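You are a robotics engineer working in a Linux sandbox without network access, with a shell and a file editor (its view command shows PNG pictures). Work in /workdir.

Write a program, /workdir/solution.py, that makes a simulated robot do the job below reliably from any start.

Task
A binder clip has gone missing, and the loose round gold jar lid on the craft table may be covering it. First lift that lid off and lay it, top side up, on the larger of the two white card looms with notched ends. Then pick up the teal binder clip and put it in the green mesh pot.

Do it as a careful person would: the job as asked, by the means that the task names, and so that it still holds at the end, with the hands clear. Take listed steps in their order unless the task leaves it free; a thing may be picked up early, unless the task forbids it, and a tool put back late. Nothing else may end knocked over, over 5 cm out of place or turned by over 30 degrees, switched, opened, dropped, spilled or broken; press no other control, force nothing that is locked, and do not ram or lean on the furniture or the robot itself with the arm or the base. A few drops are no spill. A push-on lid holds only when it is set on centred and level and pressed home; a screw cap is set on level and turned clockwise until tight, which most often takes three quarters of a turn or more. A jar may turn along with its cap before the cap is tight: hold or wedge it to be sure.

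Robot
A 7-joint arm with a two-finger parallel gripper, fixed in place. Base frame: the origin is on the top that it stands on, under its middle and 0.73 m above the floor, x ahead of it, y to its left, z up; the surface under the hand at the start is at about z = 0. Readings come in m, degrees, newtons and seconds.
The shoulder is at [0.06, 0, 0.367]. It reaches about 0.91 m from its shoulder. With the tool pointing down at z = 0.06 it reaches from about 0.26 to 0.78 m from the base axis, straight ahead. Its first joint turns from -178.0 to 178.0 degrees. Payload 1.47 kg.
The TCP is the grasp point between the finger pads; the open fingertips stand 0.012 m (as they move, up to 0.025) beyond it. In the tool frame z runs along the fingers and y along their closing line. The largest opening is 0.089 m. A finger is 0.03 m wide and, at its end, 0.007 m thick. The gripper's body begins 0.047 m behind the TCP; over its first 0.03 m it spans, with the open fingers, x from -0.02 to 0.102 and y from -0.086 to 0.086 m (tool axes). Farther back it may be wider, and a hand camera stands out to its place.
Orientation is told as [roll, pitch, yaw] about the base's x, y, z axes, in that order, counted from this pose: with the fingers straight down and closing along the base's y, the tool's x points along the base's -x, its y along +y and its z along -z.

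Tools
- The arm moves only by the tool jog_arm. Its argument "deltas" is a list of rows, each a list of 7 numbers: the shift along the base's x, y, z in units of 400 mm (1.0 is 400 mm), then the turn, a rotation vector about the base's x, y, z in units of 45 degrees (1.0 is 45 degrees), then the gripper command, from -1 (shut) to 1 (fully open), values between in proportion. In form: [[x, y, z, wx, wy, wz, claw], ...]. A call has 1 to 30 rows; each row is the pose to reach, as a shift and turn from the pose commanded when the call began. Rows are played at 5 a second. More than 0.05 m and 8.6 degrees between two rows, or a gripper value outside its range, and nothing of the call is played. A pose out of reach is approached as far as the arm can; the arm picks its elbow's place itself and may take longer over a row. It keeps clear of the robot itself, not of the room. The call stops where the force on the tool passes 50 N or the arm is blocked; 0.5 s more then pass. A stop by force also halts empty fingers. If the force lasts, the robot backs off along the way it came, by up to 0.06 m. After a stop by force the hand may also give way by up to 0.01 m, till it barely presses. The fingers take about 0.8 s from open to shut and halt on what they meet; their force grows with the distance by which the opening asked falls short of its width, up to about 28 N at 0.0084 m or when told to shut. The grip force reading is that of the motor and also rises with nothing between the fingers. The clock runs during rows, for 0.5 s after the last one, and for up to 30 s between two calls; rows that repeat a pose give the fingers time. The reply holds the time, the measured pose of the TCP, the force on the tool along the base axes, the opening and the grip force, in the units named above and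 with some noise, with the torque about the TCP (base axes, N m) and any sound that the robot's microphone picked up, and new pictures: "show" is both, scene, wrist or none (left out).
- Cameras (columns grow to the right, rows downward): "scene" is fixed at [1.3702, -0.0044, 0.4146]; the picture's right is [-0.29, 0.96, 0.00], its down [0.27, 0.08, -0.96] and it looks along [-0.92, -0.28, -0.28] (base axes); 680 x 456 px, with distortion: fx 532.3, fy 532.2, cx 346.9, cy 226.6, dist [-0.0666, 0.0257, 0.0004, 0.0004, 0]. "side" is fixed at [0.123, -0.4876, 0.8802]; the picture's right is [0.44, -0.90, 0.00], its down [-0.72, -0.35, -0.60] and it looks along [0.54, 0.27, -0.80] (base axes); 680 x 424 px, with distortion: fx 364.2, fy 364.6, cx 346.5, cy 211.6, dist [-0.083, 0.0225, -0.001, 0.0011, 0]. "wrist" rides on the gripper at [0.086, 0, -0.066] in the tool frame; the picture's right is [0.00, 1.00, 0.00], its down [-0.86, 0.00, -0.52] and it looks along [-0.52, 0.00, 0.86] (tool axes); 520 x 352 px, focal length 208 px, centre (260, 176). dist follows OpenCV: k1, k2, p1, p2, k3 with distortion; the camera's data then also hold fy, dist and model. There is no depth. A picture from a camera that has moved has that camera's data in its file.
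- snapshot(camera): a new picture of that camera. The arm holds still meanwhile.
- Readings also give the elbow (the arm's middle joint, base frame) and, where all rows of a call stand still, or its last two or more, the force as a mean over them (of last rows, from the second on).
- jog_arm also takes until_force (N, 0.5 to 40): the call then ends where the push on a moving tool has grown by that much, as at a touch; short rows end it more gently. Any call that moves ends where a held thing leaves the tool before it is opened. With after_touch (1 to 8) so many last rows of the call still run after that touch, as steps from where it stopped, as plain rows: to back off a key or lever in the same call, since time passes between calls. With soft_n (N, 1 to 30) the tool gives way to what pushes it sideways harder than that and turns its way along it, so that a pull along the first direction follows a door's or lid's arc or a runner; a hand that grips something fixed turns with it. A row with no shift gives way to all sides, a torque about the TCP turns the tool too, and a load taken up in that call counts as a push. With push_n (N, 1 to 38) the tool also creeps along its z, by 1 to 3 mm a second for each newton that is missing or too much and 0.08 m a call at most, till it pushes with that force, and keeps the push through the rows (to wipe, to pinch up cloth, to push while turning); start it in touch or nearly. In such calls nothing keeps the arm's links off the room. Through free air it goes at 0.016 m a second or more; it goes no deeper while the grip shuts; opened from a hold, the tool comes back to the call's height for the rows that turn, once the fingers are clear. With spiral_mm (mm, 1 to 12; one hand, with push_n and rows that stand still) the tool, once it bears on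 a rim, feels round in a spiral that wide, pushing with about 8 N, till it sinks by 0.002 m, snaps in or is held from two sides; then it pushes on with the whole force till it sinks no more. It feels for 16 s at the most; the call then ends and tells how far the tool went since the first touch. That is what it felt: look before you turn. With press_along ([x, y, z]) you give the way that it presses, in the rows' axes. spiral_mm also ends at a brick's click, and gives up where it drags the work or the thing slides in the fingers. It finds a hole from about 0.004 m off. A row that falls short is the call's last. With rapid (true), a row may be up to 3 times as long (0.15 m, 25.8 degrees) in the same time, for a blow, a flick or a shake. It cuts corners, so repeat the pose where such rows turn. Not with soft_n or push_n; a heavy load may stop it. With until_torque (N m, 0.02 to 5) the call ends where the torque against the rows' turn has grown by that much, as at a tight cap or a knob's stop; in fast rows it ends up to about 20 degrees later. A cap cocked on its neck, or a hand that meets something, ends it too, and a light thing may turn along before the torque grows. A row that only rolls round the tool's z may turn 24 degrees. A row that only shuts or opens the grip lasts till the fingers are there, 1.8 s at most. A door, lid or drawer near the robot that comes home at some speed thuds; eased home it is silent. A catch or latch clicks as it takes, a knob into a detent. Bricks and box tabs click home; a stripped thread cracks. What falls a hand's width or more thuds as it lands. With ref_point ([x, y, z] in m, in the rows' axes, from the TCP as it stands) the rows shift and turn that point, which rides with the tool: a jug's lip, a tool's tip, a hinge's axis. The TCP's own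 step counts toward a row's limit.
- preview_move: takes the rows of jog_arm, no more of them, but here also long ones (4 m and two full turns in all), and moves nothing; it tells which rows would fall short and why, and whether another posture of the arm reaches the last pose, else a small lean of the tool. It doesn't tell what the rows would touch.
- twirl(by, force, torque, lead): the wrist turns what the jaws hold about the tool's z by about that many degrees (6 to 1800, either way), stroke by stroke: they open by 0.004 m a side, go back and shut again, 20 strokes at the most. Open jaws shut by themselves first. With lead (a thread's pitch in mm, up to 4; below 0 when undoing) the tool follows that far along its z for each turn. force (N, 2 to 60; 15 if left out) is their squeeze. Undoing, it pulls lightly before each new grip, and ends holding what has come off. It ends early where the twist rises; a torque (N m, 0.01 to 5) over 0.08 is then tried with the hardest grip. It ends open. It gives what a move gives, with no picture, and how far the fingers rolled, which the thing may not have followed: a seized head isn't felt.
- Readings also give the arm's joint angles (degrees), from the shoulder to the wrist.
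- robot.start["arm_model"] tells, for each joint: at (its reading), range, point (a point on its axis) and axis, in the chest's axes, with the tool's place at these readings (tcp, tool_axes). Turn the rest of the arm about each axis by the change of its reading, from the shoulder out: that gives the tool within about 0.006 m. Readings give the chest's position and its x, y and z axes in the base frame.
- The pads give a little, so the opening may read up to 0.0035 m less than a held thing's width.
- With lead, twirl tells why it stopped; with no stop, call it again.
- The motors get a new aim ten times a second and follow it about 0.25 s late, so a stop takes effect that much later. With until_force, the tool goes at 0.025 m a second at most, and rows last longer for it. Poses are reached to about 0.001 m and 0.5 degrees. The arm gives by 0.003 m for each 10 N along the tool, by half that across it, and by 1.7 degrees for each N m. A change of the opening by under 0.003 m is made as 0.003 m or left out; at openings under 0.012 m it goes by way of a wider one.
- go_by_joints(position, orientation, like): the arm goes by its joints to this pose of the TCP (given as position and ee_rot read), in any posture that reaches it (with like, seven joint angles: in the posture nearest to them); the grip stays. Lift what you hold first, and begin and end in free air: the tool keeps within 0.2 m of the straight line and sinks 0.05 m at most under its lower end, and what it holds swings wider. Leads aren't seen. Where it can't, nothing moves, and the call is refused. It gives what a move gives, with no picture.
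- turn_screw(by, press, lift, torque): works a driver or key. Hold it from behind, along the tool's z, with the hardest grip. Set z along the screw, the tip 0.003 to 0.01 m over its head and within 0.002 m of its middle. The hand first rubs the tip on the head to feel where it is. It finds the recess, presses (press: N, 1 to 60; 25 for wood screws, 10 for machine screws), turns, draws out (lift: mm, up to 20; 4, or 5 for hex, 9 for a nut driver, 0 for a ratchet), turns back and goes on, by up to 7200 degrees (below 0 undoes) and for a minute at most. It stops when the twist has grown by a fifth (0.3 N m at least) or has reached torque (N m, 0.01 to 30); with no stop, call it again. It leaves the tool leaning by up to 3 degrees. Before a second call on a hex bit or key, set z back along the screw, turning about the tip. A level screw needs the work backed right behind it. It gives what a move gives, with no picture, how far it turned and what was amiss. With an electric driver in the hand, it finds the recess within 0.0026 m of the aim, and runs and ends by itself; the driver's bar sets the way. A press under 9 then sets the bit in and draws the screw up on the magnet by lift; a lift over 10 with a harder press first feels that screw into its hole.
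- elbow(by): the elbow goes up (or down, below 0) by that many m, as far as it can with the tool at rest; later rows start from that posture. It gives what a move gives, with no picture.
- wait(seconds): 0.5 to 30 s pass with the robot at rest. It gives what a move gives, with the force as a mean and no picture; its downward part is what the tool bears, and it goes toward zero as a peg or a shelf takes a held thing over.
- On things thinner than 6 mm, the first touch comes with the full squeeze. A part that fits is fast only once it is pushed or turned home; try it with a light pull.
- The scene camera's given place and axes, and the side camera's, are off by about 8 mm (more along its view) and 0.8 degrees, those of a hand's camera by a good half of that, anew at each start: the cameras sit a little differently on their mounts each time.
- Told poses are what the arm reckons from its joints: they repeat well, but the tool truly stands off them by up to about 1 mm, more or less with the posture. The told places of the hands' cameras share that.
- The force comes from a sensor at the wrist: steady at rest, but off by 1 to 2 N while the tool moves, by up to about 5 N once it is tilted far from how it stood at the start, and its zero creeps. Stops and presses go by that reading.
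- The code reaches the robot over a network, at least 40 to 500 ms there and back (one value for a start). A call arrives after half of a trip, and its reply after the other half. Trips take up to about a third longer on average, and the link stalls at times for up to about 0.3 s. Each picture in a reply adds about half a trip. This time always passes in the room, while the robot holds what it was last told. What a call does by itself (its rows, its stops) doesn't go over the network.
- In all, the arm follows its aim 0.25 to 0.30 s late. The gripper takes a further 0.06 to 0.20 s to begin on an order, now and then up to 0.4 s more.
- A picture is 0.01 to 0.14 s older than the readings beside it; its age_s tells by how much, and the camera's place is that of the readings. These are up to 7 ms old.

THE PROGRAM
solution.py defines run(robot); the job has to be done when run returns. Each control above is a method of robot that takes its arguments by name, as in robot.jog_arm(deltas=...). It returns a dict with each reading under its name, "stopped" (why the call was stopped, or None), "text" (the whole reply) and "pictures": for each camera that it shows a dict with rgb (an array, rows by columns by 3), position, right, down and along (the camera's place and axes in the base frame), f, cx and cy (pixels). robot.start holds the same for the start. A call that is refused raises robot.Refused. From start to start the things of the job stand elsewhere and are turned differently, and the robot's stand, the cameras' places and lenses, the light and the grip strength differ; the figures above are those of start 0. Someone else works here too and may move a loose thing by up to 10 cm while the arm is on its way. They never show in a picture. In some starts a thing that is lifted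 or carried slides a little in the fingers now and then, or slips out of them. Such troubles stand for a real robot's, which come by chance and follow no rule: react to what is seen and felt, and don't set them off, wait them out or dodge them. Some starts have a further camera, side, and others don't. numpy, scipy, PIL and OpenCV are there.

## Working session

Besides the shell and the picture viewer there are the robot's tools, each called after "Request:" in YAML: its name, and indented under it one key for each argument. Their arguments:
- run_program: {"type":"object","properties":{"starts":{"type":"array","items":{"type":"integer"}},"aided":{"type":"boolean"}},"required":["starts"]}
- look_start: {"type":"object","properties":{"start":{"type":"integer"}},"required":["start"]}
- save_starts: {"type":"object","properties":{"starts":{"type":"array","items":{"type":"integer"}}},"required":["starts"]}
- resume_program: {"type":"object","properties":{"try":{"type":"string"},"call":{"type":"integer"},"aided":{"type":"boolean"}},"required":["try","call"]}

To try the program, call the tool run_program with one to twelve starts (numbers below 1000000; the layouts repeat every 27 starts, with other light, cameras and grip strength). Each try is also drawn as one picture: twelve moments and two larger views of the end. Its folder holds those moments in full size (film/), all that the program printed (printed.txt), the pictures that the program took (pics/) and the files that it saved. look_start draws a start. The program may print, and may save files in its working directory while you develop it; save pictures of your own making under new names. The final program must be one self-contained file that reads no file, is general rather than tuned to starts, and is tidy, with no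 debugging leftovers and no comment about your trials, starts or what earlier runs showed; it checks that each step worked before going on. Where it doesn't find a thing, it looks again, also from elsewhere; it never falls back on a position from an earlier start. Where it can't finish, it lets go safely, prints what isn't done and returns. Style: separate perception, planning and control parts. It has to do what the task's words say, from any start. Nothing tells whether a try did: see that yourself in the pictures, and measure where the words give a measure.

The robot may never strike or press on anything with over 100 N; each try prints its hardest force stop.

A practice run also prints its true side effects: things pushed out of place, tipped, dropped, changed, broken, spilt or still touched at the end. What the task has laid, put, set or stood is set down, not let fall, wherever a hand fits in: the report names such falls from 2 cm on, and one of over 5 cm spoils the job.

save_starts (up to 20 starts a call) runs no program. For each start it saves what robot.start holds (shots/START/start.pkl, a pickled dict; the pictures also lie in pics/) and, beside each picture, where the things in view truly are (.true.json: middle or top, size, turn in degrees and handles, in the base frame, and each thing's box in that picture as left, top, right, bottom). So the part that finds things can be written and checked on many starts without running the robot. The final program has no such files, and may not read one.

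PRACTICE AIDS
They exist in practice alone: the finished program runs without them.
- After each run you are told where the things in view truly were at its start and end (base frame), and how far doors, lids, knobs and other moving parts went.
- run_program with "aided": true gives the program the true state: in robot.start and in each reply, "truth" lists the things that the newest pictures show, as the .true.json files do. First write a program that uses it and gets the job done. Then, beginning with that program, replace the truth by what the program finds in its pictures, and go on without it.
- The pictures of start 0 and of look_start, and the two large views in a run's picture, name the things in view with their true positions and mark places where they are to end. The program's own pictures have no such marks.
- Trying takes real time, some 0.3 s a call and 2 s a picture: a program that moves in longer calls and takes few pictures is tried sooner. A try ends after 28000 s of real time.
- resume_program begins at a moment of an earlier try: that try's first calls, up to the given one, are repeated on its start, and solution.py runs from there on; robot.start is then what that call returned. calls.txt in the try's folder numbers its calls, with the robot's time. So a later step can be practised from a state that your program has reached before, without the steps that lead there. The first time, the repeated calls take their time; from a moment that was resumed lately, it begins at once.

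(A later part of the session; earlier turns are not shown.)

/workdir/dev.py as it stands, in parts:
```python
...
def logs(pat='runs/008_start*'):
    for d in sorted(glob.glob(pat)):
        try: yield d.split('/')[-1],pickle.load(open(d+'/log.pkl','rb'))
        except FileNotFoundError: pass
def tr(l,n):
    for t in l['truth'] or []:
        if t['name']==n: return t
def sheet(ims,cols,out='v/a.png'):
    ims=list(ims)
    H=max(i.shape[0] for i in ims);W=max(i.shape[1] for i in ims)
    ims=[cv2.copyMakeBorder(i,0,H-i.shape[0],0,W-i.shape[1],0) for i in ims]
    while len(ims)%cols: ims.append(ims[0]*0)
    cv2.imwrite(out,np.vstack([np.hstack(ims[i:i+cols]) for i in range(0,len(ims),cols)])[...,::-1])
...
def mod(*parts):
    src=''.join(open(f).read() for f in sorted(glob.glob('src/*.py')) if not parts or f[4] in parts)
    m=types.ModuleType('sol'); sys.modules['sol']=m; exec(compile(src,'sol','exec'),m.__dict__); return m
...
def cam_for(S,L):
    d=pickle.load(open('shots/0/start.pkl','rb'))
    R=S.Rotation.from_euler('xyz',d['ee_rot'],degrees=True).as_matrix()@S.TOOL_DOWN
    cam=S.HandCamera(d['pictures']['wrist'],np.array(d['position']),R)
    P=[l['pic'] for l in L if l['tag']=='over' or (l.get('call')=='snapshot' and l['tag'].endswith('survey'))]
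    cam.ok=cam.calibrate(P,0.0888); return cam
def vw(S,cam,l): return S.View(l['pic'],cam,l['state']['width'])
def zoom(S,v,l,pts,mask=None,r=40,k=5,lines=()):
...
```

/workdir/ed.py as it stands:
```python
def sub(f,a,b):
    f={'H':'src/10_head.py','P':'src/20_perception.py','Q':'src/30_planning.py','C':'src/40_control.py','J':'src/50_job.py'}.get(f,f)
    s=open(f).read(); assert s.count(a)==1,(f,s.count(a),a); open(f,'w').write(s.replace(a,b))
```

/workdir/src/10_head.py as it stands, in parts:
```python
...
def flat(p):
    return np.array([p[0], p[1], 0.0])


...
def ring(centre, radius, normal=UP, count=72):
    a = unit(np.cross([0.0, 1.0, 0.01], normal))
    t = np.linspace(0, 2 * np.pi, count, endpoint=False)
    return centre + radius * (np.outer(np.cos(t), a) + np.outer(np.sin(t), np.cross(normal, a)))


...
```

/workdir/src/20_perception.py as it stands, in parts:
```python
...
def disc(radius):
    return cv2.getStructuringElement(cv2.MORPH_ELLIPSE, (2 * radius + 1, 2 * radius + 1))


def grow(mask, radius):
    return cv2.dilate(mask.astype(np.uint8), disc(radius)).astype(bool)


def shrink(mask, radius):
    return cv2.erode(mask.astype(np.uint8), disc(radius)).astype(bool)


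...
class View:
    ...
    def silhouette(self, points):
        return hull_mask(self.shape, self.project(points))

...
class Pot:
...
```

```bash
cd /workdir && cat src/50_job.py hook.py ed.py lv.py pv.py dev.py cache.py; ls runs
```

```text
# ======================================================================================
# The job
# ======================================================================================

class GiveUp(Exception):
    """The job cannot be finished."""


class Job:
    ATTEMPTS = 7
    SWEEPS = (((20, -20, -60, -100), 0.58, 0.34),
              ((-105, -80, -55, -30, -5, 20, 45), 0.72, 0.24),
              ((50, 15, -20, -55, -90), 0.42, 0.24))

    def __init__(self, robot):
        self.arm = Arm(robot)
        self.camera = HandCamera(robot.start["pictures"]["wrist"], self.arm.pose.position, self.arm.pose.axes)
        self.terrain = Terrain()
        self.overview = []
        self.last_seen = {}         # where each kind of thing was last seen or held
        self.loom = None
        self.grasp = None           # the pose in which the held thing was picked up
        self.failed = []            # (place, heading) of grips that did not work
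        self.clip_was_lifted = False
        self.to_do = ["the lid is not on the large loom", "the binder clip is not in the pot"]

    # ---- Looking ----

    def look(self, pose=None):
        if pose:
            self.arm.travel(pose)
        view = View(self.arm.picture(), self.camera, self.arm.width)
        if not self.arm.holding:
            self.terrain.add(view)
        return view

    def survey(self):
        """Look over the table, calibrate the camera on the way, and find the pot."""
        self.arm.take_posture(sweep_poses(*self.SWEEPS[0])[0])
        pictures = []
        for sweep in self.SWEEPS:
            for pose in sweep_poses(*sweep):
                self.arm.travel(pose)
                pictures.append(self.arm.picture())
            if self.camera.calibrate(pictures, self.arm.width):
                break
        self.overview = [View(picture, self.camera, self.arm.width) for picture in pictures]
        for view in self.overview:
            self.terrain.add(view)
        pots = [(pot.likeness(view), pot) for view in self.overview for pot in find_all(Pot, view)]
        self.terrain.pot = max(pots, key=lambda found: found[0])[1] if pots else self.find_pot()
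        self.last_seen[Pot] = self.terrain.pot.centre

    def search(self, hint):
        """Lists of views, from around the likeliest place outward to the whole table."""
        if hint is None:
            yield self.overview
        else:
            yield [self.look(view_pose(hint, aside=0.05))]
            yield [self.look(view_pose(hint, height=0.24))]
            for angle in range(0, 360, 90):
                yield [self.look(view_pose(hint + 0.09 * heading(bearing(hint) + angle), inward=0.0))]
        for sweep in self.SWEEPS:
            yield [self.look(pose) for pose in sweep_poses(*sweep)]

    def find(self, kind):
        """Find a thing and measure it from close by. Gives the thing and the views that it fits."""
        hint, inspected = self.last_seen.get(kind), []
        for views in self.search(hint):
            things = [(thing, view) for view in views for thing in find_all(kind, view)]
            things.sort(key=lambda found: -found[0].likeness(found[1]) if hint is None
                        else np.linalg.norm(found[0].centre - hint))
            for thing, view in things:
                if sum(np.linalg.norm(flat(thing.centre - place)) < 0.03 for place in inspected) < 2:
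                    inspected.append(thing.centre)
                    found = self.inspect(kind, thing.centre, view if len(views) == 1 else None)
                    if found:
                        self.last_seen[kind] = found[0].centre
                        return found
        raise GiveUp(f"the {kind.__name__.lower()} was not found")

    def inspect(self, kind, place, first_view):
        """Look at a place from several sides, until two close views agree on the thing."""
        views = [first_view] if first_view and np.linalg.norm(first_view.position - place) < 0.27 else []
        for inward, aside in ((0.01, -0.05), (0.03, 0.05), (0.07, -0.02), (-0.03, 0.0)):
            view = self.look(view_pose(place, inward=inward, aside=aside))
            seen = [t.centre for t in find_all(kind, view) if np.linalg.norm(flat(t.centre - place)) < 0.13]
            if not seen and not views:
                break
            place = min(seen, key=lambda centre: np.linalg.norm(centre - place), default=place)
            for other in (v for v in views if np.linalg.norm(v.position - view.position) > 0.04):
                thing = measure(kind, [other, view], place, 0.03)
                if thing and max(thing.likeness(other), thing.likeness(view)) > 0.5:
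                    return thing, [other, view]
            views.append(view)
        return None

    def find_pot(self):
        self.terrain.pot = self.find(Pot)[0]
        return self.terrain.pot

    def find_loom(self):
        """The large loom, with a view of the whole of it."""
        if self.loom:
            found = self.measure_card(self.loom, MAY_BE_MOVED + 0.03)
            if found:
                self.loom = found[0]
                return found
        for views in self.search(None):
            cards = sorted((card for view in views for card in Loom.cards(view)), key=lambda card: -card.area)
            inspected = []
            for card in cards:
                if card.is_large and all(other.margin(card.centre) < 0 for other in inspected):
                    inspected.append(card)
                    found = self.is_notched(card) and self.measure_card(card, 0.04)
                    if found:
                        self.loom = found[0]
                        return found
        raise GiveUp("the large card loom was not found")

    def is_notched(self, card):
        for end in card.ends():
            view = self.look(view_pose(end, inward=0.02))
            if any(c.notches > 0.033 and card.margin(c.centre) > 0 for c in Loom.cards(view)):
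                return True
        return False

    def measure_card(self, card, radius):
        for height, inward in ((0.22, 0.04), (0.30, 0.06)):
            view = self.look(view_pose(card.centre, height=height, inward=inward))
            for seen in sorted(Loom.cards(view), key=lambda c: np.linalg.norm(c.centre - card.centre)):
                same_size = np.abs(np.sort(seen.size) - np.sort(card.size)).max() < 0.02
                if same_size and np.linalg.norm(seen.centre - card.centre) < radius:
                    return seen, view
        return None

    def lid_is_on_loom(self):
        lid, _ = self.find(Lid)
        return self.find_loom()[0].carries(lid)

    def clip_is_in_pot(self):
        pot = self.find_pot()
        return any(pot.holds_clip(self.look(view_pose(pot.centre, inward=0.0, aside=aside)))
                   for aside in (0.0, 0.02))

    # ---- Handling ----

    def pick(self, thing, views, grips, least, most):
        """Grasp a thing and lift it a little. Gives its outline in the tool frame."""
        arm, kind = self.arm, type(thing)
        failed = [front for place, front in self.failed if np.linalg.norm(place - thing.centre) < 0.015]
        aimed = None
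        for _ in range(4):
            self.terrain.add(views[-1], target=thing.extent())
            grip, pose = plan_grasp(grips(thing), self.terrain, failed, keep=aimed)
            if grip is None:
                raise Setback(f"the {kind.__name__.lower()} lies where the hand cannot get at it")
            if aimed and np.linalg.norm(pose.position - aimed.position) < 0.008 and pose.angle_to(aimed) < 10:
                break
            aimed = pose
            arm.travel(pose.at_least(TRAVEL_HEIGHT))
            arm.set_opening(grip.opening)
            if arm.feel(pose.raised(grip.hover)):
                self.failed.append((thing.centre, grip.front))
                raise Setback("the hand met something on its way down")
            views = views[:2] + [self.look()]
            thing = measure(kind, views, thing.centre, 0.015)
            if thing is None or thing.likeness(views[-1]) < 0.4:
                raise Setback(f"the {kind.__name__.lower()} is no longer where it was")
        else:
            raise Setback("the views do not agree on a grasp")

        self.failed.append((thing.centre, grip.front))
        arm.follow([pose.raised(grip.hover)])
        if arm.touch_down(pose) > 0.009:
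            raise Setback("the fingers came down on something")
        self.grasp = arm.pose.raised(grip.finger_drop(pose.axes) + grip.slack)
        arm.follow([self.grasp])
        arm.shut(least, most)
        load = self.grasp.to_tool(thing.extent())
        arm.follow([self.grasp.raised(0.02)], step=0.01)
        self.failed.pop()
        return load

    def carry(self, kind, goal, load):
        try:
            self.arm.follow(carry_path(self.terrain, self.arm.pose, goal, load, self.arm.width), step=0.02)
        finally:
            self.last_seen[kind] = flat(self.arm.pose.to_base(load).mean(axis=0))

    def let_go(self):
        """Put back whatever is held, and raise the empty hand clear of everything."""
        arm = self.arm
        if arm.holding:
            with suppress(Setback):
                if np.linalg.norm(flat(arm.pose.position - self.grasp.position)) > 0.01:
                    arm.travel(self.grasp.raised(0.02))
                arm.touch_down(self.grasp)
        if arm.opening == 0.0:
            arm.set_opening(arm.width + 0.012)
        with suppress(Setback):
            arm.follow([arm.pose.at_least(TRAVEL_HEIGHT).leaned_into_reach()])

    # ---- The two steps ----

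    def lay_lid_on_loom(self):
        arm = self.arm
        lid, views = self.find(Lid)
        loom, view = self.find_loom()
        spot = loom.free_spot(view, lid)
        load = self.pick(lid, views, lid_grips, 2 * LID_RADIUS - 0.008, 2 * LID_RADIUS + 0.005)
        opening = arm.width + 0.014
        goal = plan_set_down(arm.pose, load, opening, spot, self.terrain)
        if goal is None:
            raise Setback("the hand cannot get at the loom")
        self.carry(Lid, goal.raised(0.015), load)
        self.last_seen.setdefault(Clip, lid.centre)
        if arm.touch_down(goal) > 0.012:
            raise Setback("the lid came down on something")
        arm.set_opening(opening)
        if not self.lid_is_on_loom():
            raise Setback("the lid does not lie flat on the loom")

    def put_clip_in_pot(self):
        arm = self.arm
        if self.clip_was_lifted and self.clip_is_in_pot():
            return
        load = self.pick(*self.find(Clip), clip_grips, 0.0015, 0.038)
        self.clip_was_lifted = True
        if not Clip.shows_at(self.look(), arm.pose.to_base(load)):
            raise Setback("the clip is not seen between the fingers")
        self.carry(Clip, view_pose(self.terrain.pot.centre, aside=0.05), load)
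        opening = arm.width + 0.006
        self.lower_into_pot(load, opening)
        arm.set_opening(opening)
        if not self.clip_is_in_pot():
            raise Setback("the clip is not seen in the pot")

    def lower_into_pot(self, load, opening):
        arm = self.arm
        for _ in range(4):
            pot = self.find_pot()
            goal = plan_release(pot, load, opening)
            if goal is None:
                raise Setback("the pot is out of reach")
            seen = measure(Pot, [self.look(goal.at_least(TRAVEL_HEIGHT - 0.01))], pot.centre, 0.05)
            if seen is None or np.linalg.norm(seen.centre - pot.centre) > 0.005:
                continue
            if not arm.feel(goal, step=0.004):
                return
            if arm.pose.position[2] < goal.position[2] + 0.012:
                arm.follow([arm.pose.raised(0.005)])
                return
        raise Setback("the hand does not get into the pot")

    def persist(self, step):
        """Try a step until its own checks pass."""
        for _ in range(self.ATTEMPTS):
            try:
                return step()
            except Setback as setback:
                print(f"Trying again: {setback}.")
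                self.let_go()
        raise GiveUp("too many attempts have failed")

    def do(self):
        self.persist(self.survey)
        self.persist(self.lay_lid_on_loom)
        lid_step = self.to_do.pop(0)
        self.persist(self.put_clip_in_pot)
        self.to_do = [lid_step]
        self.persist(lambda: self.lid_is_on_loom() or self.lay_lid_on_loom())
        self.to_do = []


def run(robot):
    job = Job(robot)
    try:
        job.do()
        print("Done: the lid lies on the large loom and the binder clip is in the pot.")
    except (GiveUp, robot.Refused) as reason:
        print(f"Not done, because {reason}: {' and '.join(job.to_do)}.")
    with suppress(robot.Refused):
        job.let_go()


# ---- dev hook ----
import pickle as _pk, traceback as _tb, time as _time
_run=run
class _Rec:
    def __init__(s,r): s.r=r; s.start=r.start; s.Refused=r.Refused; s.log=[]; s.last=r.start; s.notes=[]
    def __getattr__(s,n):
        def f(**kw):
            import sys
            res=getattr(s.r,n)(**kw)
            fr=sys._getframe(1); st=[]
            while fr and len(st)<8: st.append(fr.f_code.co_name); fr=fr.f_back
            st=[x for x in st if x not in('_jog','_play','picture','persist','do','run','<genexpr>','<listcomp>','<module>')][::-1]
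            e=dict(call=n,tag='/'.join(st),truth=res.get('truth'))
            if n=='snapshot': e.update(cam=kw['camera'],pic=res['pictures'][kw['camera']])
            else: s.last=res; e.update(rows=len(kw.get('deltas',[])))
            e['state']={k:v for k,v in s.last.items() if k not in('pictures','truth','text','arm_model')}
            s.log.append(e); return res
        return f
def run(robot):
    rec=_Rec(robot); g=globals()
    def spy(name):
        fn=g[name]
        def w(*a,**k):
            t=_time.process_time(); r=fn(*a,**k)
            rec.log.append(dict(call='fn',tag=name,res=repr(r)[:600],cpu=_time.process_time()-t,path=[p.position for p in r] if name=='carry_path' else None,kind=a[0].kind.copy() if name=='carry_path' else None)); return r
        g[name]=w
    for n in ('measure','plan_grasp','plan_set_down','plan_release','carry_path'): spy(n)
    np.set_printoptions(precision=4,suppress=True)
    try: _run(rec)
    finally: _pk.dump(rec.log,open('log.pkl','wb'))
def sub(f,a,b):
    f={'H':'src/10_head.py','P':'src/20_perception.py','Q':'src/30_planning.py','C':'src/40_control.py','J':'src/50_job.py'}.get(f,f)
    s=open(f).read(); assert s.count(a)==1,(f,s.count(a),a); open(f,'w').write(s.replace(a,b))
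import sys,re
from dev import *
# lv.py run [from to] [pics i,j,..]
name,L=next(logs('runs/'+sys.argv[1]))
a,b=(int(sys.argv[2]),int(sys.argv[3])) if len(sys.argv)>3 else (0,9999)
K={}
for i,l in enumerate(L):
    ch=''
    for t in l.get('truth') or []:
        if t['name'] in('lid','binder clip','hook pot','large card loom'):
            o=K.get(t['name'])
            if o is None or np.abs(np.subtract(o['centre'],t['centre'])).max()>0.0025 or abs(o['tilt']-t['tilt'])>3: ch+=' *%s %s y%.0f t%.0f'%(t['name'].split()[-1],t['centre'],t['yaw'],t['tilt']); K[t['name']]=t
    if not a<=i<=b: continue
    if l['call']=='fn':
        r=re.sub(r'\s+',' ',l['res']); r=re.sub(r'axes=array\(.*?\)\)|array|np.float64','',r); r=re.sub(r'(\d\.\d{4})\d+',r'\1',r)
        print(i,'  fn',l['tag'],'%.1fs'%l['cpu'],r[:150] if l['tag']!='carry_path' else '')
    elif l['call']=='snapshot': print(i,'  PIC',l['tag'],ch)
    else:
        s=l['state']; print(i,'%.0f'%s['t'],'/'.join(l['tag'].split('/')[-2:]),l['rows'],[round(x*1000) for x in s['position']],[round(x) for x in s['ee_rot']],'w%.1f'%(s['width']*1000),'F%.0f'%np.linalg.norm(s['contact_force']),(s['stopped'] or '')[:25],ch)
import sys
from dev import *
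name,L=next(logs('runs/'+sys.argv[1])); ims=[]
for i in map(int,sys.argv[3:]):
    im=L[i]['pic']['rgb'].copy(); cv2.putText(im,str(i),(5,20),0,0.7,(255,255,0),2); ims.append(im)
sheet(ims,int(sys.argv[2]))
import pickle,glob,numpy as np,cv2
def logs(pat='runs/008_start*'):
    for d in sorted(glob.glob(pat)):
        try: yield d.split('/')[-1],pickle.load(open(d+'/log.pkl','rb'))
        except FileNotFoundError: pass
def tr(l,n):
    for t in l['truth'] or []:
        if t['name']==n: return t
def sheet(ims,cols,out='v/a.png'):
    ims=list(ims)
    H=max(i.shape[0] for i in ims);W=max(i.shape[1] for i in ims)
    ims=[cv2.copyMakeBorder(i,0,H-i.shape[0],0,W-i.shape[1],0) for i in ims]
    while len(ims)%cols: ims.append(ims[0]*0)
    cv2.imwrite(out,np.vstack([np.hstack(ims[i:i+cols]) for i in range(0,len(ims),cols)])[...,::-1])
import types,sys
def mod(*parts):
    src=''.join(open(f).read() for f in sorted(glob.glob('src/*.py')) if not parts or f[4] in parts)
    m=types.ModuleType('sol'); sys.modules['sol']=m; exec(compile(src,'sol','exec'),m.__dict__); return m
def camera_for(S,name,L):
    d=pickle.load(open('shots/0/start.pkl','rb'))
    R=S.Rotation.from_euler('xyz',d['ee_rot'],degrees=True).as_matrix()@S.TOOL_DOWN
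    cam=S.HandCamera(d['pictures']['wrist'],np.array(d['position']),R)
    ok=cam.calibrate([l['pic'] for l in L if l['tag']=='over'],0.0889)
    return cam,ok
def cam_for(S,L):
    d=pickle.load(open('shots/0/start.pkl','rb'))
    R=S.Rotation.from_euler('xyz',d['ee_rot'],degrees=True).as_matrix()@S.TOOL_DOWN
    cam=S.HandCamera(d['pictures']['wrist'],np.array(d['position']),R)
    P=[l['pic'] for l in L if l['tag']=='over' or (l.get('call')=='snapshot' and l['tag'].endswith('survey'))]
    cam.ok=cam.calibrate(P,0.0888); return cam
def vw(S,cam,l): return S.View(l['pic'],cam,l['state']['width'])
def zoom(S,v,l,pts,mask=None,r=40,k=5,lines=()):
    c=v.project(pts).mean(0).round().astype(int); im=l['pic']['rgb']
    M=np.float32([[k,0,k*(r-c[0])+(k-1)/2],[0,k,k*(r-c[1])+(k-1)/2]])
    z=cv2.warpAffine(im,M,(2*r*k,2*r*k),flags=cv2.INTER_NEAREST)
    if mask is not None:
        m=cv2.warpAffine(mask.astype(np.uint8),M,(2*r*k,2*r*k),flags=cv2.INTER_NEAREST)
        cv2.drawContours(z,cv2.findContours(m,cv2.RETR_LIST,cv2.CHAIN_APPROX_NONE)[0],-1,(255,0,255),1)
    for p in (pts,)+tuple(lines):
        q=(v.project(p)@M[:,:2].T+M[:,2]).round().astype(np.int32); cv2.polylines(z,[cv2.convexHull(q)],True,(255,0,0),1)
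    return z
from dev import *
def closeviews(S,pat,kind,name,maxd=0.36):
    out=[]
    for rn,L in logs(pat):
        cam=cam_for(S,L); seen=set()
        for i,l in enumerate(L):
            if l.get('call')!='snapshot': continue
            t=tr(l,name)
            if not t or (l['state']['grasp_force']>5 and name!='hook pot'): continue
            p=l['pic']['position']
            if np.linalg.norm(p-np.array(t['centre']))>maxd: continue
            key=tuple(np.round(p/0.01))+tuple(t['centre'])
            if key in seen: continue
            seen.add(key); v=vw(S,cam,l)
            c=[o for c,o in kind.candidates(v) if np.linalg.norm((c-t['centre'])[:2])<0.04]
            out.append((rn,i,l,t,v,c[0] if c else None))
    return out
003_start3
004_start3
005_start3
006_start3
007_start3
008_start0
008_start1
008_start2
008_start4
008_start5
008_start6
009_start0
010_start1
010_start2
011_start1
011_start3
011_start4
011_start5
011_start6
011_start7
```

```bash
cd /workdir && cat t11.py t12.py t7.py; cat shots/0/pics/*wrist*.true.json | head -c 3000
```

```text
from cache import *
from scipy import optimize
S=mod(); np.set_printoptions(precision=2,suppress=True,linewidth=200)
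D=[d for d in closeviews(S,'runs/01[01]_*',S.Clip,'binder clip') if d[5] and d[5].whole.all() and d[3]['tilt']<3 and d[3]['centre'][2]<0.007]
print(len(D)); B=S.DIRECTIONS; Pj=np.eye(36)-B@np.linalg.pinv(B)
def pts(t,q):
    c=S.Clip(np.array(t['centre'])-0.007*S.heading(t['yaw']+90),t['yaw']+90); q=q/1000
    return c._points([(-q[0]/2,q[1]/2,0),(-q[0]/2,q[1]/2,q[2]),(q[0]/2-q[3],q[1]/2,q[4]),(q[0]/2,q[1]/2,0)])
def res(q,det=False,P=Pj):
    r=[]
    for rn,i,l,t,v,o in D:
        px=np.linalg.norm(t['centre']-v.position)/208*1000
        r.append(P@(o.reach-q[5]-(v.project(pts(t,q))@B.T).max(0))*px)
    return np.array(r) if det else np.concatenate(r)
q0=[14.5,25,2.5,3,10,0]; print(np.abs(res(np.array(q0))).mean())
f=optimize.least_squares(res,q0,loss='soft_l1',f_scale=0.4); print(f.x,np.abs(f.fun).mean())
print(np.abs(res(f.x,True)).mean(1))
D=closeviews(S,'runs/01[01]_*',S.Pot,'hook pot')
for rn,i,l,t,v,o in D:
    p=o and S.Pot.fit([o],np.array(t['centre']))
    print(rn[4:],i,p and ((p.centre-t['centre'])[:2]*1000).round(1),p and round(p.misfit*1000,1),p and round(p.likeness(v),2),end=' | ')
from cache import *
S=mod(); ims=[]
for rn,L in logs('runs/01[01]_*'):
    if rn=='010_start1': continue
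    cam=cam_for(S,L); H=np.zeros((300,400,3))
    def acc(l,m,ch):
        u,v,lev=S.chroma_of(l['pic']['rgb']); u=u[m]-cam.cast[0]; v=v[m]-cam.cast[1]
        H[...,ch]+=np.histogram2d(-v,u,[300,400],[[-0.4,1.1],[-1.4,0.6]])[0]
    for l in L:
        if l.get('call')!='snapshot': continue
        t=tr(l,'binder clip'); p=tr(l,'hook pot')
        if not(t or p): continue
        v=vw(S,cam,l)
        if t and t['tilt']<3 and t['centre'][2]<0.007 and 'put_clip' in l['tag'] and np.linalg.norm(v.position-t['centre'])<0.27:
            c=S.measure(S.Clip,[v],np.array(t['centre']),0.03)
            if c: acc(l,S.shrink(v.silhouette(c.points()),2)&~v.hidden,0)
        if p and np.linalg.norm(v.position-p['centre'])<0.27 and not (t and np.linalg.norm(np.subtract(t['centre'],p['centre'])[:2])<0.12):
            acc(l,v.silhouette(S.ring(S.flat(p['centre']),0.035))&~v.hidden,1)
    im=(np.clip(np.log1p(H/H.sum((0,1),keepdims=True).clip(1)*2e4)/4,0,1)*255).astype(np.uint8)
    P=lambda u,v:(int((u+1.4)*200),int((0.4-v)*200))
    for a,b in (((0,-2),(0,2)),((-2,0),(2,0)),((0,0),(-2,-1.1)),((0,0),(-2,-3.8)),((-.11,-2),(-.11,2))): cv2.line(im,P(*a),P(*b),(90,90,200),1)
    cv2.putText(im,rn,(5,15),0,0.5,(255,255,255)); ims.append(im)
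sheet(ims,4)
from cache import *
S=mod(); ims=[]
for rn,idx in (('011_start4',(92,97,99)),('011_start3',(73,)),('011_start1',(142,))):
  name,L=next(logs('runs/'+rn)); cam=cam_for(S,L)
  for i in idx:
    l=L[i]; v=vw(S,cam,l); t=tr(l,'hook pot')
    ims.append(zoom(S,v,l,S.Pot(np.array(t['centre'])).points(),v.green,100,2))
D=[d for d in closeviews(S,'runs/011_start[1347]',S.Clip,'binder clip',0.26) if d[5] and d[3]['centre'][2]<0.007 and 'put_clip' in d[2]['tag']]
for rn,i,l,t,v,o in D[::max(1,len(D)//10)][:10]:
    c=S.Clip(np.array(t['centre'])-0.007*S.heading(t['yaw']+90),t['yaw']+90)
    far=np.linalg.norm(v.position-c.centre)>0.16
    ims.append(zoom(S,v,l,c.points(),v.teal,*((25,8) if far else (40,5))))
sheet(ims,5)
{"time_s": 0.0, "things": [{"name": "lid", "centre": [0.582, -0.561, 0.015], "size": [0.054, 0.054, 0.015], "yaw": -1.0, "tilt": 17, "foot_top_z": [-0.001, 0.031]}, {"name": "large card loom", "centre": [0.5, -0.441, 0.003], "size": [0.256, 0.197, 0.005], "yaw": 0.0, "tilt": 0, "foot_top_z": [0.0, 0.005], "box": [0, 62, 75, 181]}, {"name": "hook pot", "centre": [0.849, -0.133, 0.049], "size": [0.08, 0.08, 0.098], "yaw": -46.0, "tilt": 0, "foot_top_z": [0.0, 0.098], "box": [175, 238, 216, 290]}, {"name": "yarn ball", "centre": [0.528, -0.253, 0.024], "corners": [[0.508, -0.23, 0.024], [0.505, -0.273, 0.024], [0.548, -0.276, 0.024], [0.551, -0.234, 0.024]], "top_z": 0.052, "box": [93, 130, 130, 160]}, {"name": "yarn ball", "centre": [0.408, -0.307, 0.032], "corners": [[0.369, -0.274, 0.031], [0.356, -0.323, 0.031], [0.448, -0.34, 0.031], [0.461, -0.291, 0.031]], "top_z": 0.067, "box": [5, 36, 85, 111]}]}
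```

```bash
cd /workdir && python t7.py && python lv.py 011_start4 | sed -n 75,110p | cut -c1-220
```

```text
74 112 touch_down/feel 13 [529, -571, 26] [0, 10, 82] w40.3 F1 stopped in row 7: the for 
75 113 pick/follow 1 [529, -570, 28] [0, 10, 82] w40.3 F0  
76 115 shut/set_opening 2 [529, -570, 28] [0, 10, 82] w25.2 F0  
77 116 pick/follow 2 [529, -570, 47] [0, 10, 83] w25.2 F0   *clip [0.531, -0.562, 0.025] y-8 t0
78   PIC put_clip_in_pot/look 
79   fn carry_path 0.1s 
80 123 carry/follow 30 [443, -80, 48] [-1, 17, 156] w24.9 F0   *clip [0.44, -0.078, 0.021] y66 t8
81 126 carry/follow 12 [600, 7, 148] [0, 20, -179] w24.9 F1   *clip [0.597, 0.007, 0.121] y91 t10
82 127 travel/follow 1 [600, 5, 148] [0, 20, -180] w24.9 F0  
83   PIC put_clip_in_pot/lower_into_pot/find_pot/find/search/look 
84 128 travel/follow 1 [584, -6, 148] [0, 20, 180] w24.9 F0   *clip [0.581, -0.006, 0.121] y90 t10
85   PIC put_clip_in_pot/lower_into_pot/find_pot/find/inspect/look 
86 131 travel/follow 4 [557, 80, 147] [0, 20, -171] w0.0 F0 stopped in row 4: the hel  *clip [0.58, 0.043, 0.005] y-83 t0
87 132 let_go/set_opening 2 [557, 81, 148] [0, 20, -171] w11.9 F0  
88 133 let_go/follow 1 [557, 81, 148] [0, 20, -171] w11.9 F0  
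89 135 travel/follow 3 [600, 6, 148] [0, 20, -180] w11.9 F0  
90   PIC put_clip_in_pot/clip_is_in_pot/find_pot/find/search/look 
91 136 travel/follow 1 [582, -6, 148] [0, 20, 179] w11.9 F1  
92   PIC put_clip_in_pot/clip_is_in_pot/find_pot/find/inspect/look 
93 138 travel/follow 4 [557, 80, 148] [0, 20, -171] w11.9 F1  
94   PIC put_clip_in_pot/clip_is_in_pot/find_pot/find/inspect/look 
95   fn measure 0.0s Pot(centre=([0.6475, 0.0437, 0.049 ]), misfit=0.0018)
96 139 travel/follow 2 [589, 39, 148] [0, 20, -176] w11.9 F0  
97   PIC put_clip_in_pot/clip_is_in_pot/look 
98 141 travel/follow 1 [589, 57, 148] [0, 20, -174] w11.9 F0  
99   PIC put_clip_in_pot/clip_is_in_pot/look 
100 142 travel/follow 3 [507, 51, 148] [0, 20, -173] w11.9 F0  
101   PIC put_clip_in_pot/find/search/look 
102 144 travel/follow 3 [506, -10, 148] [0, 20, 178] w11.9 F0  
103   PIC put_clip_in_pot/find/inspect/look 
104   fn measure 0.0s Clip(centre=([0.5697, 0.041 , 0.0066]), yaw=(7.2523), misfit=0.0008)
105   fn plan_grasp 0.5s (Grip(centre=([0.5697, 0.041 , 0.0016]), front=(7.2523), width=0.0250, opening=0.0400, bite=0.0035, slack=0.0007, hover=0.03, cost=(0.0)), Pose(positi
106 146 travel/follow 3 [572, 42, 147] [0, 18, -173] w11.9 F0  
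107 148 pick/set_opening 2 [572, 42, 147] [0, 18, -173] w40.0 F0  
108 152 pick/feel 18 [572, 41, 59] [0, 18, -173] w40.0 F0  
109   PIC put_clip_in_pot/pick/look 
```

View /workdir/v/a.png

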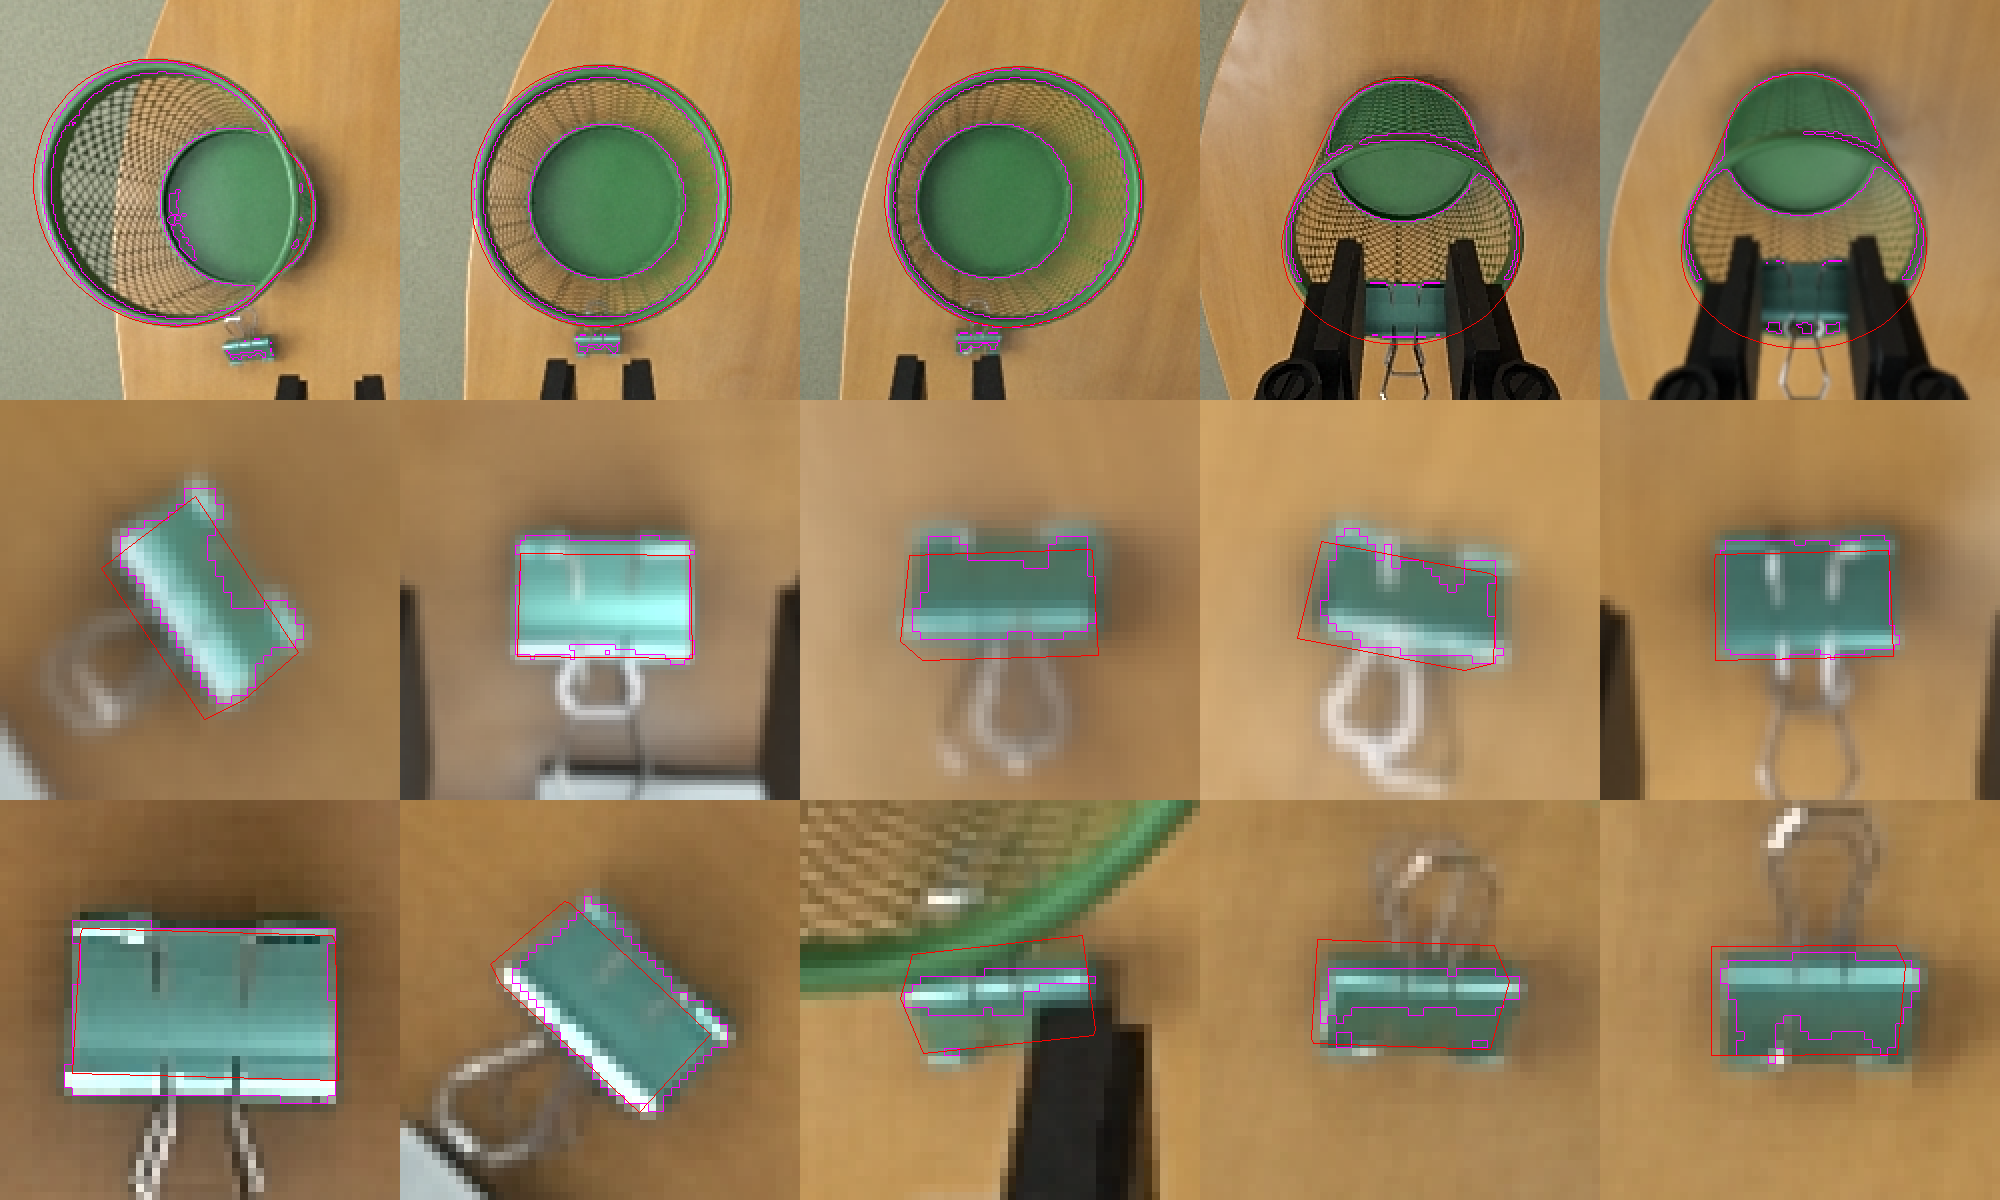

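```bash
cd /workdir && python - <<'E'
from ed import sub
sub('P','''        self.green = usable & (u < -0.17) & (v < 0.55 * u) & (v > 1.9 * u)
        teal = usable & (u < -0.11) & (v > 0.55 * u) & (v < -0.3 * u) & (level > 0.45 * wood_level)
        self.teal = teal | self.glint & (u < 0.02) & grow(shrink(teal, 1), 4)
''','''        self.pure_teal = usable & (u < -0.16) & (v > 0.45 * u) & (v < -0.3 * u) & (level > 0.45 * wood_level)
        tinted = usable & (u < -0.06) & (v > -0.33) & (v < 0.05 - 0.3 * u) & (level > 0.35 * wood_level)
        seeds = cv2.blur(self.pure_teal.astype(np.float32), (3, 3)) > 0.5
        self.teal = ndimage.binary_dilation(seeds, disc(1), 9, mask=tinted | self.glint & (u < 0.02))
        self.green = usable & (u < -0.17) & (v < 0.55 * u) & (v > 1.9 * u) & ~self.teal
''')
E
cat > t13.py <<'E'
from cache import *
S=mod(); ims=[]
for rn,L in logs('runs/01[01]_*'):
    cam=cam_for(S,L); n=0
    for i,l in enumerate(L):
        if l.get('call')=='snapshot' and l['tag'].endswith('clip_is_in_pot/look'):
            v=vw(S,cam,l); t=tr(l,'hook pot'); 
            if not t: continue
            p=S.Pot(np.array(t['centre']))
            z=zoom(S,v,l,S.ring(S.flat(p.centre)+0.012*S.UP,0.037),v.teal,50,4)
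            inside=v.silhouette(S.ring(S.flat(p.centre)+0.012*S.UP,0.037))
            cv2.putText(z,'%s %d %.3f'%(rn[4:],i,(v.pure_teal&inside).sum()/inside.sum()),(5,20),0,0.7,(255,255,0),2); ims.append(z)
sheet(ims[:20],5,'v/b.png')
E
python t7.py; python t13.py
```

```text
(no output)
```

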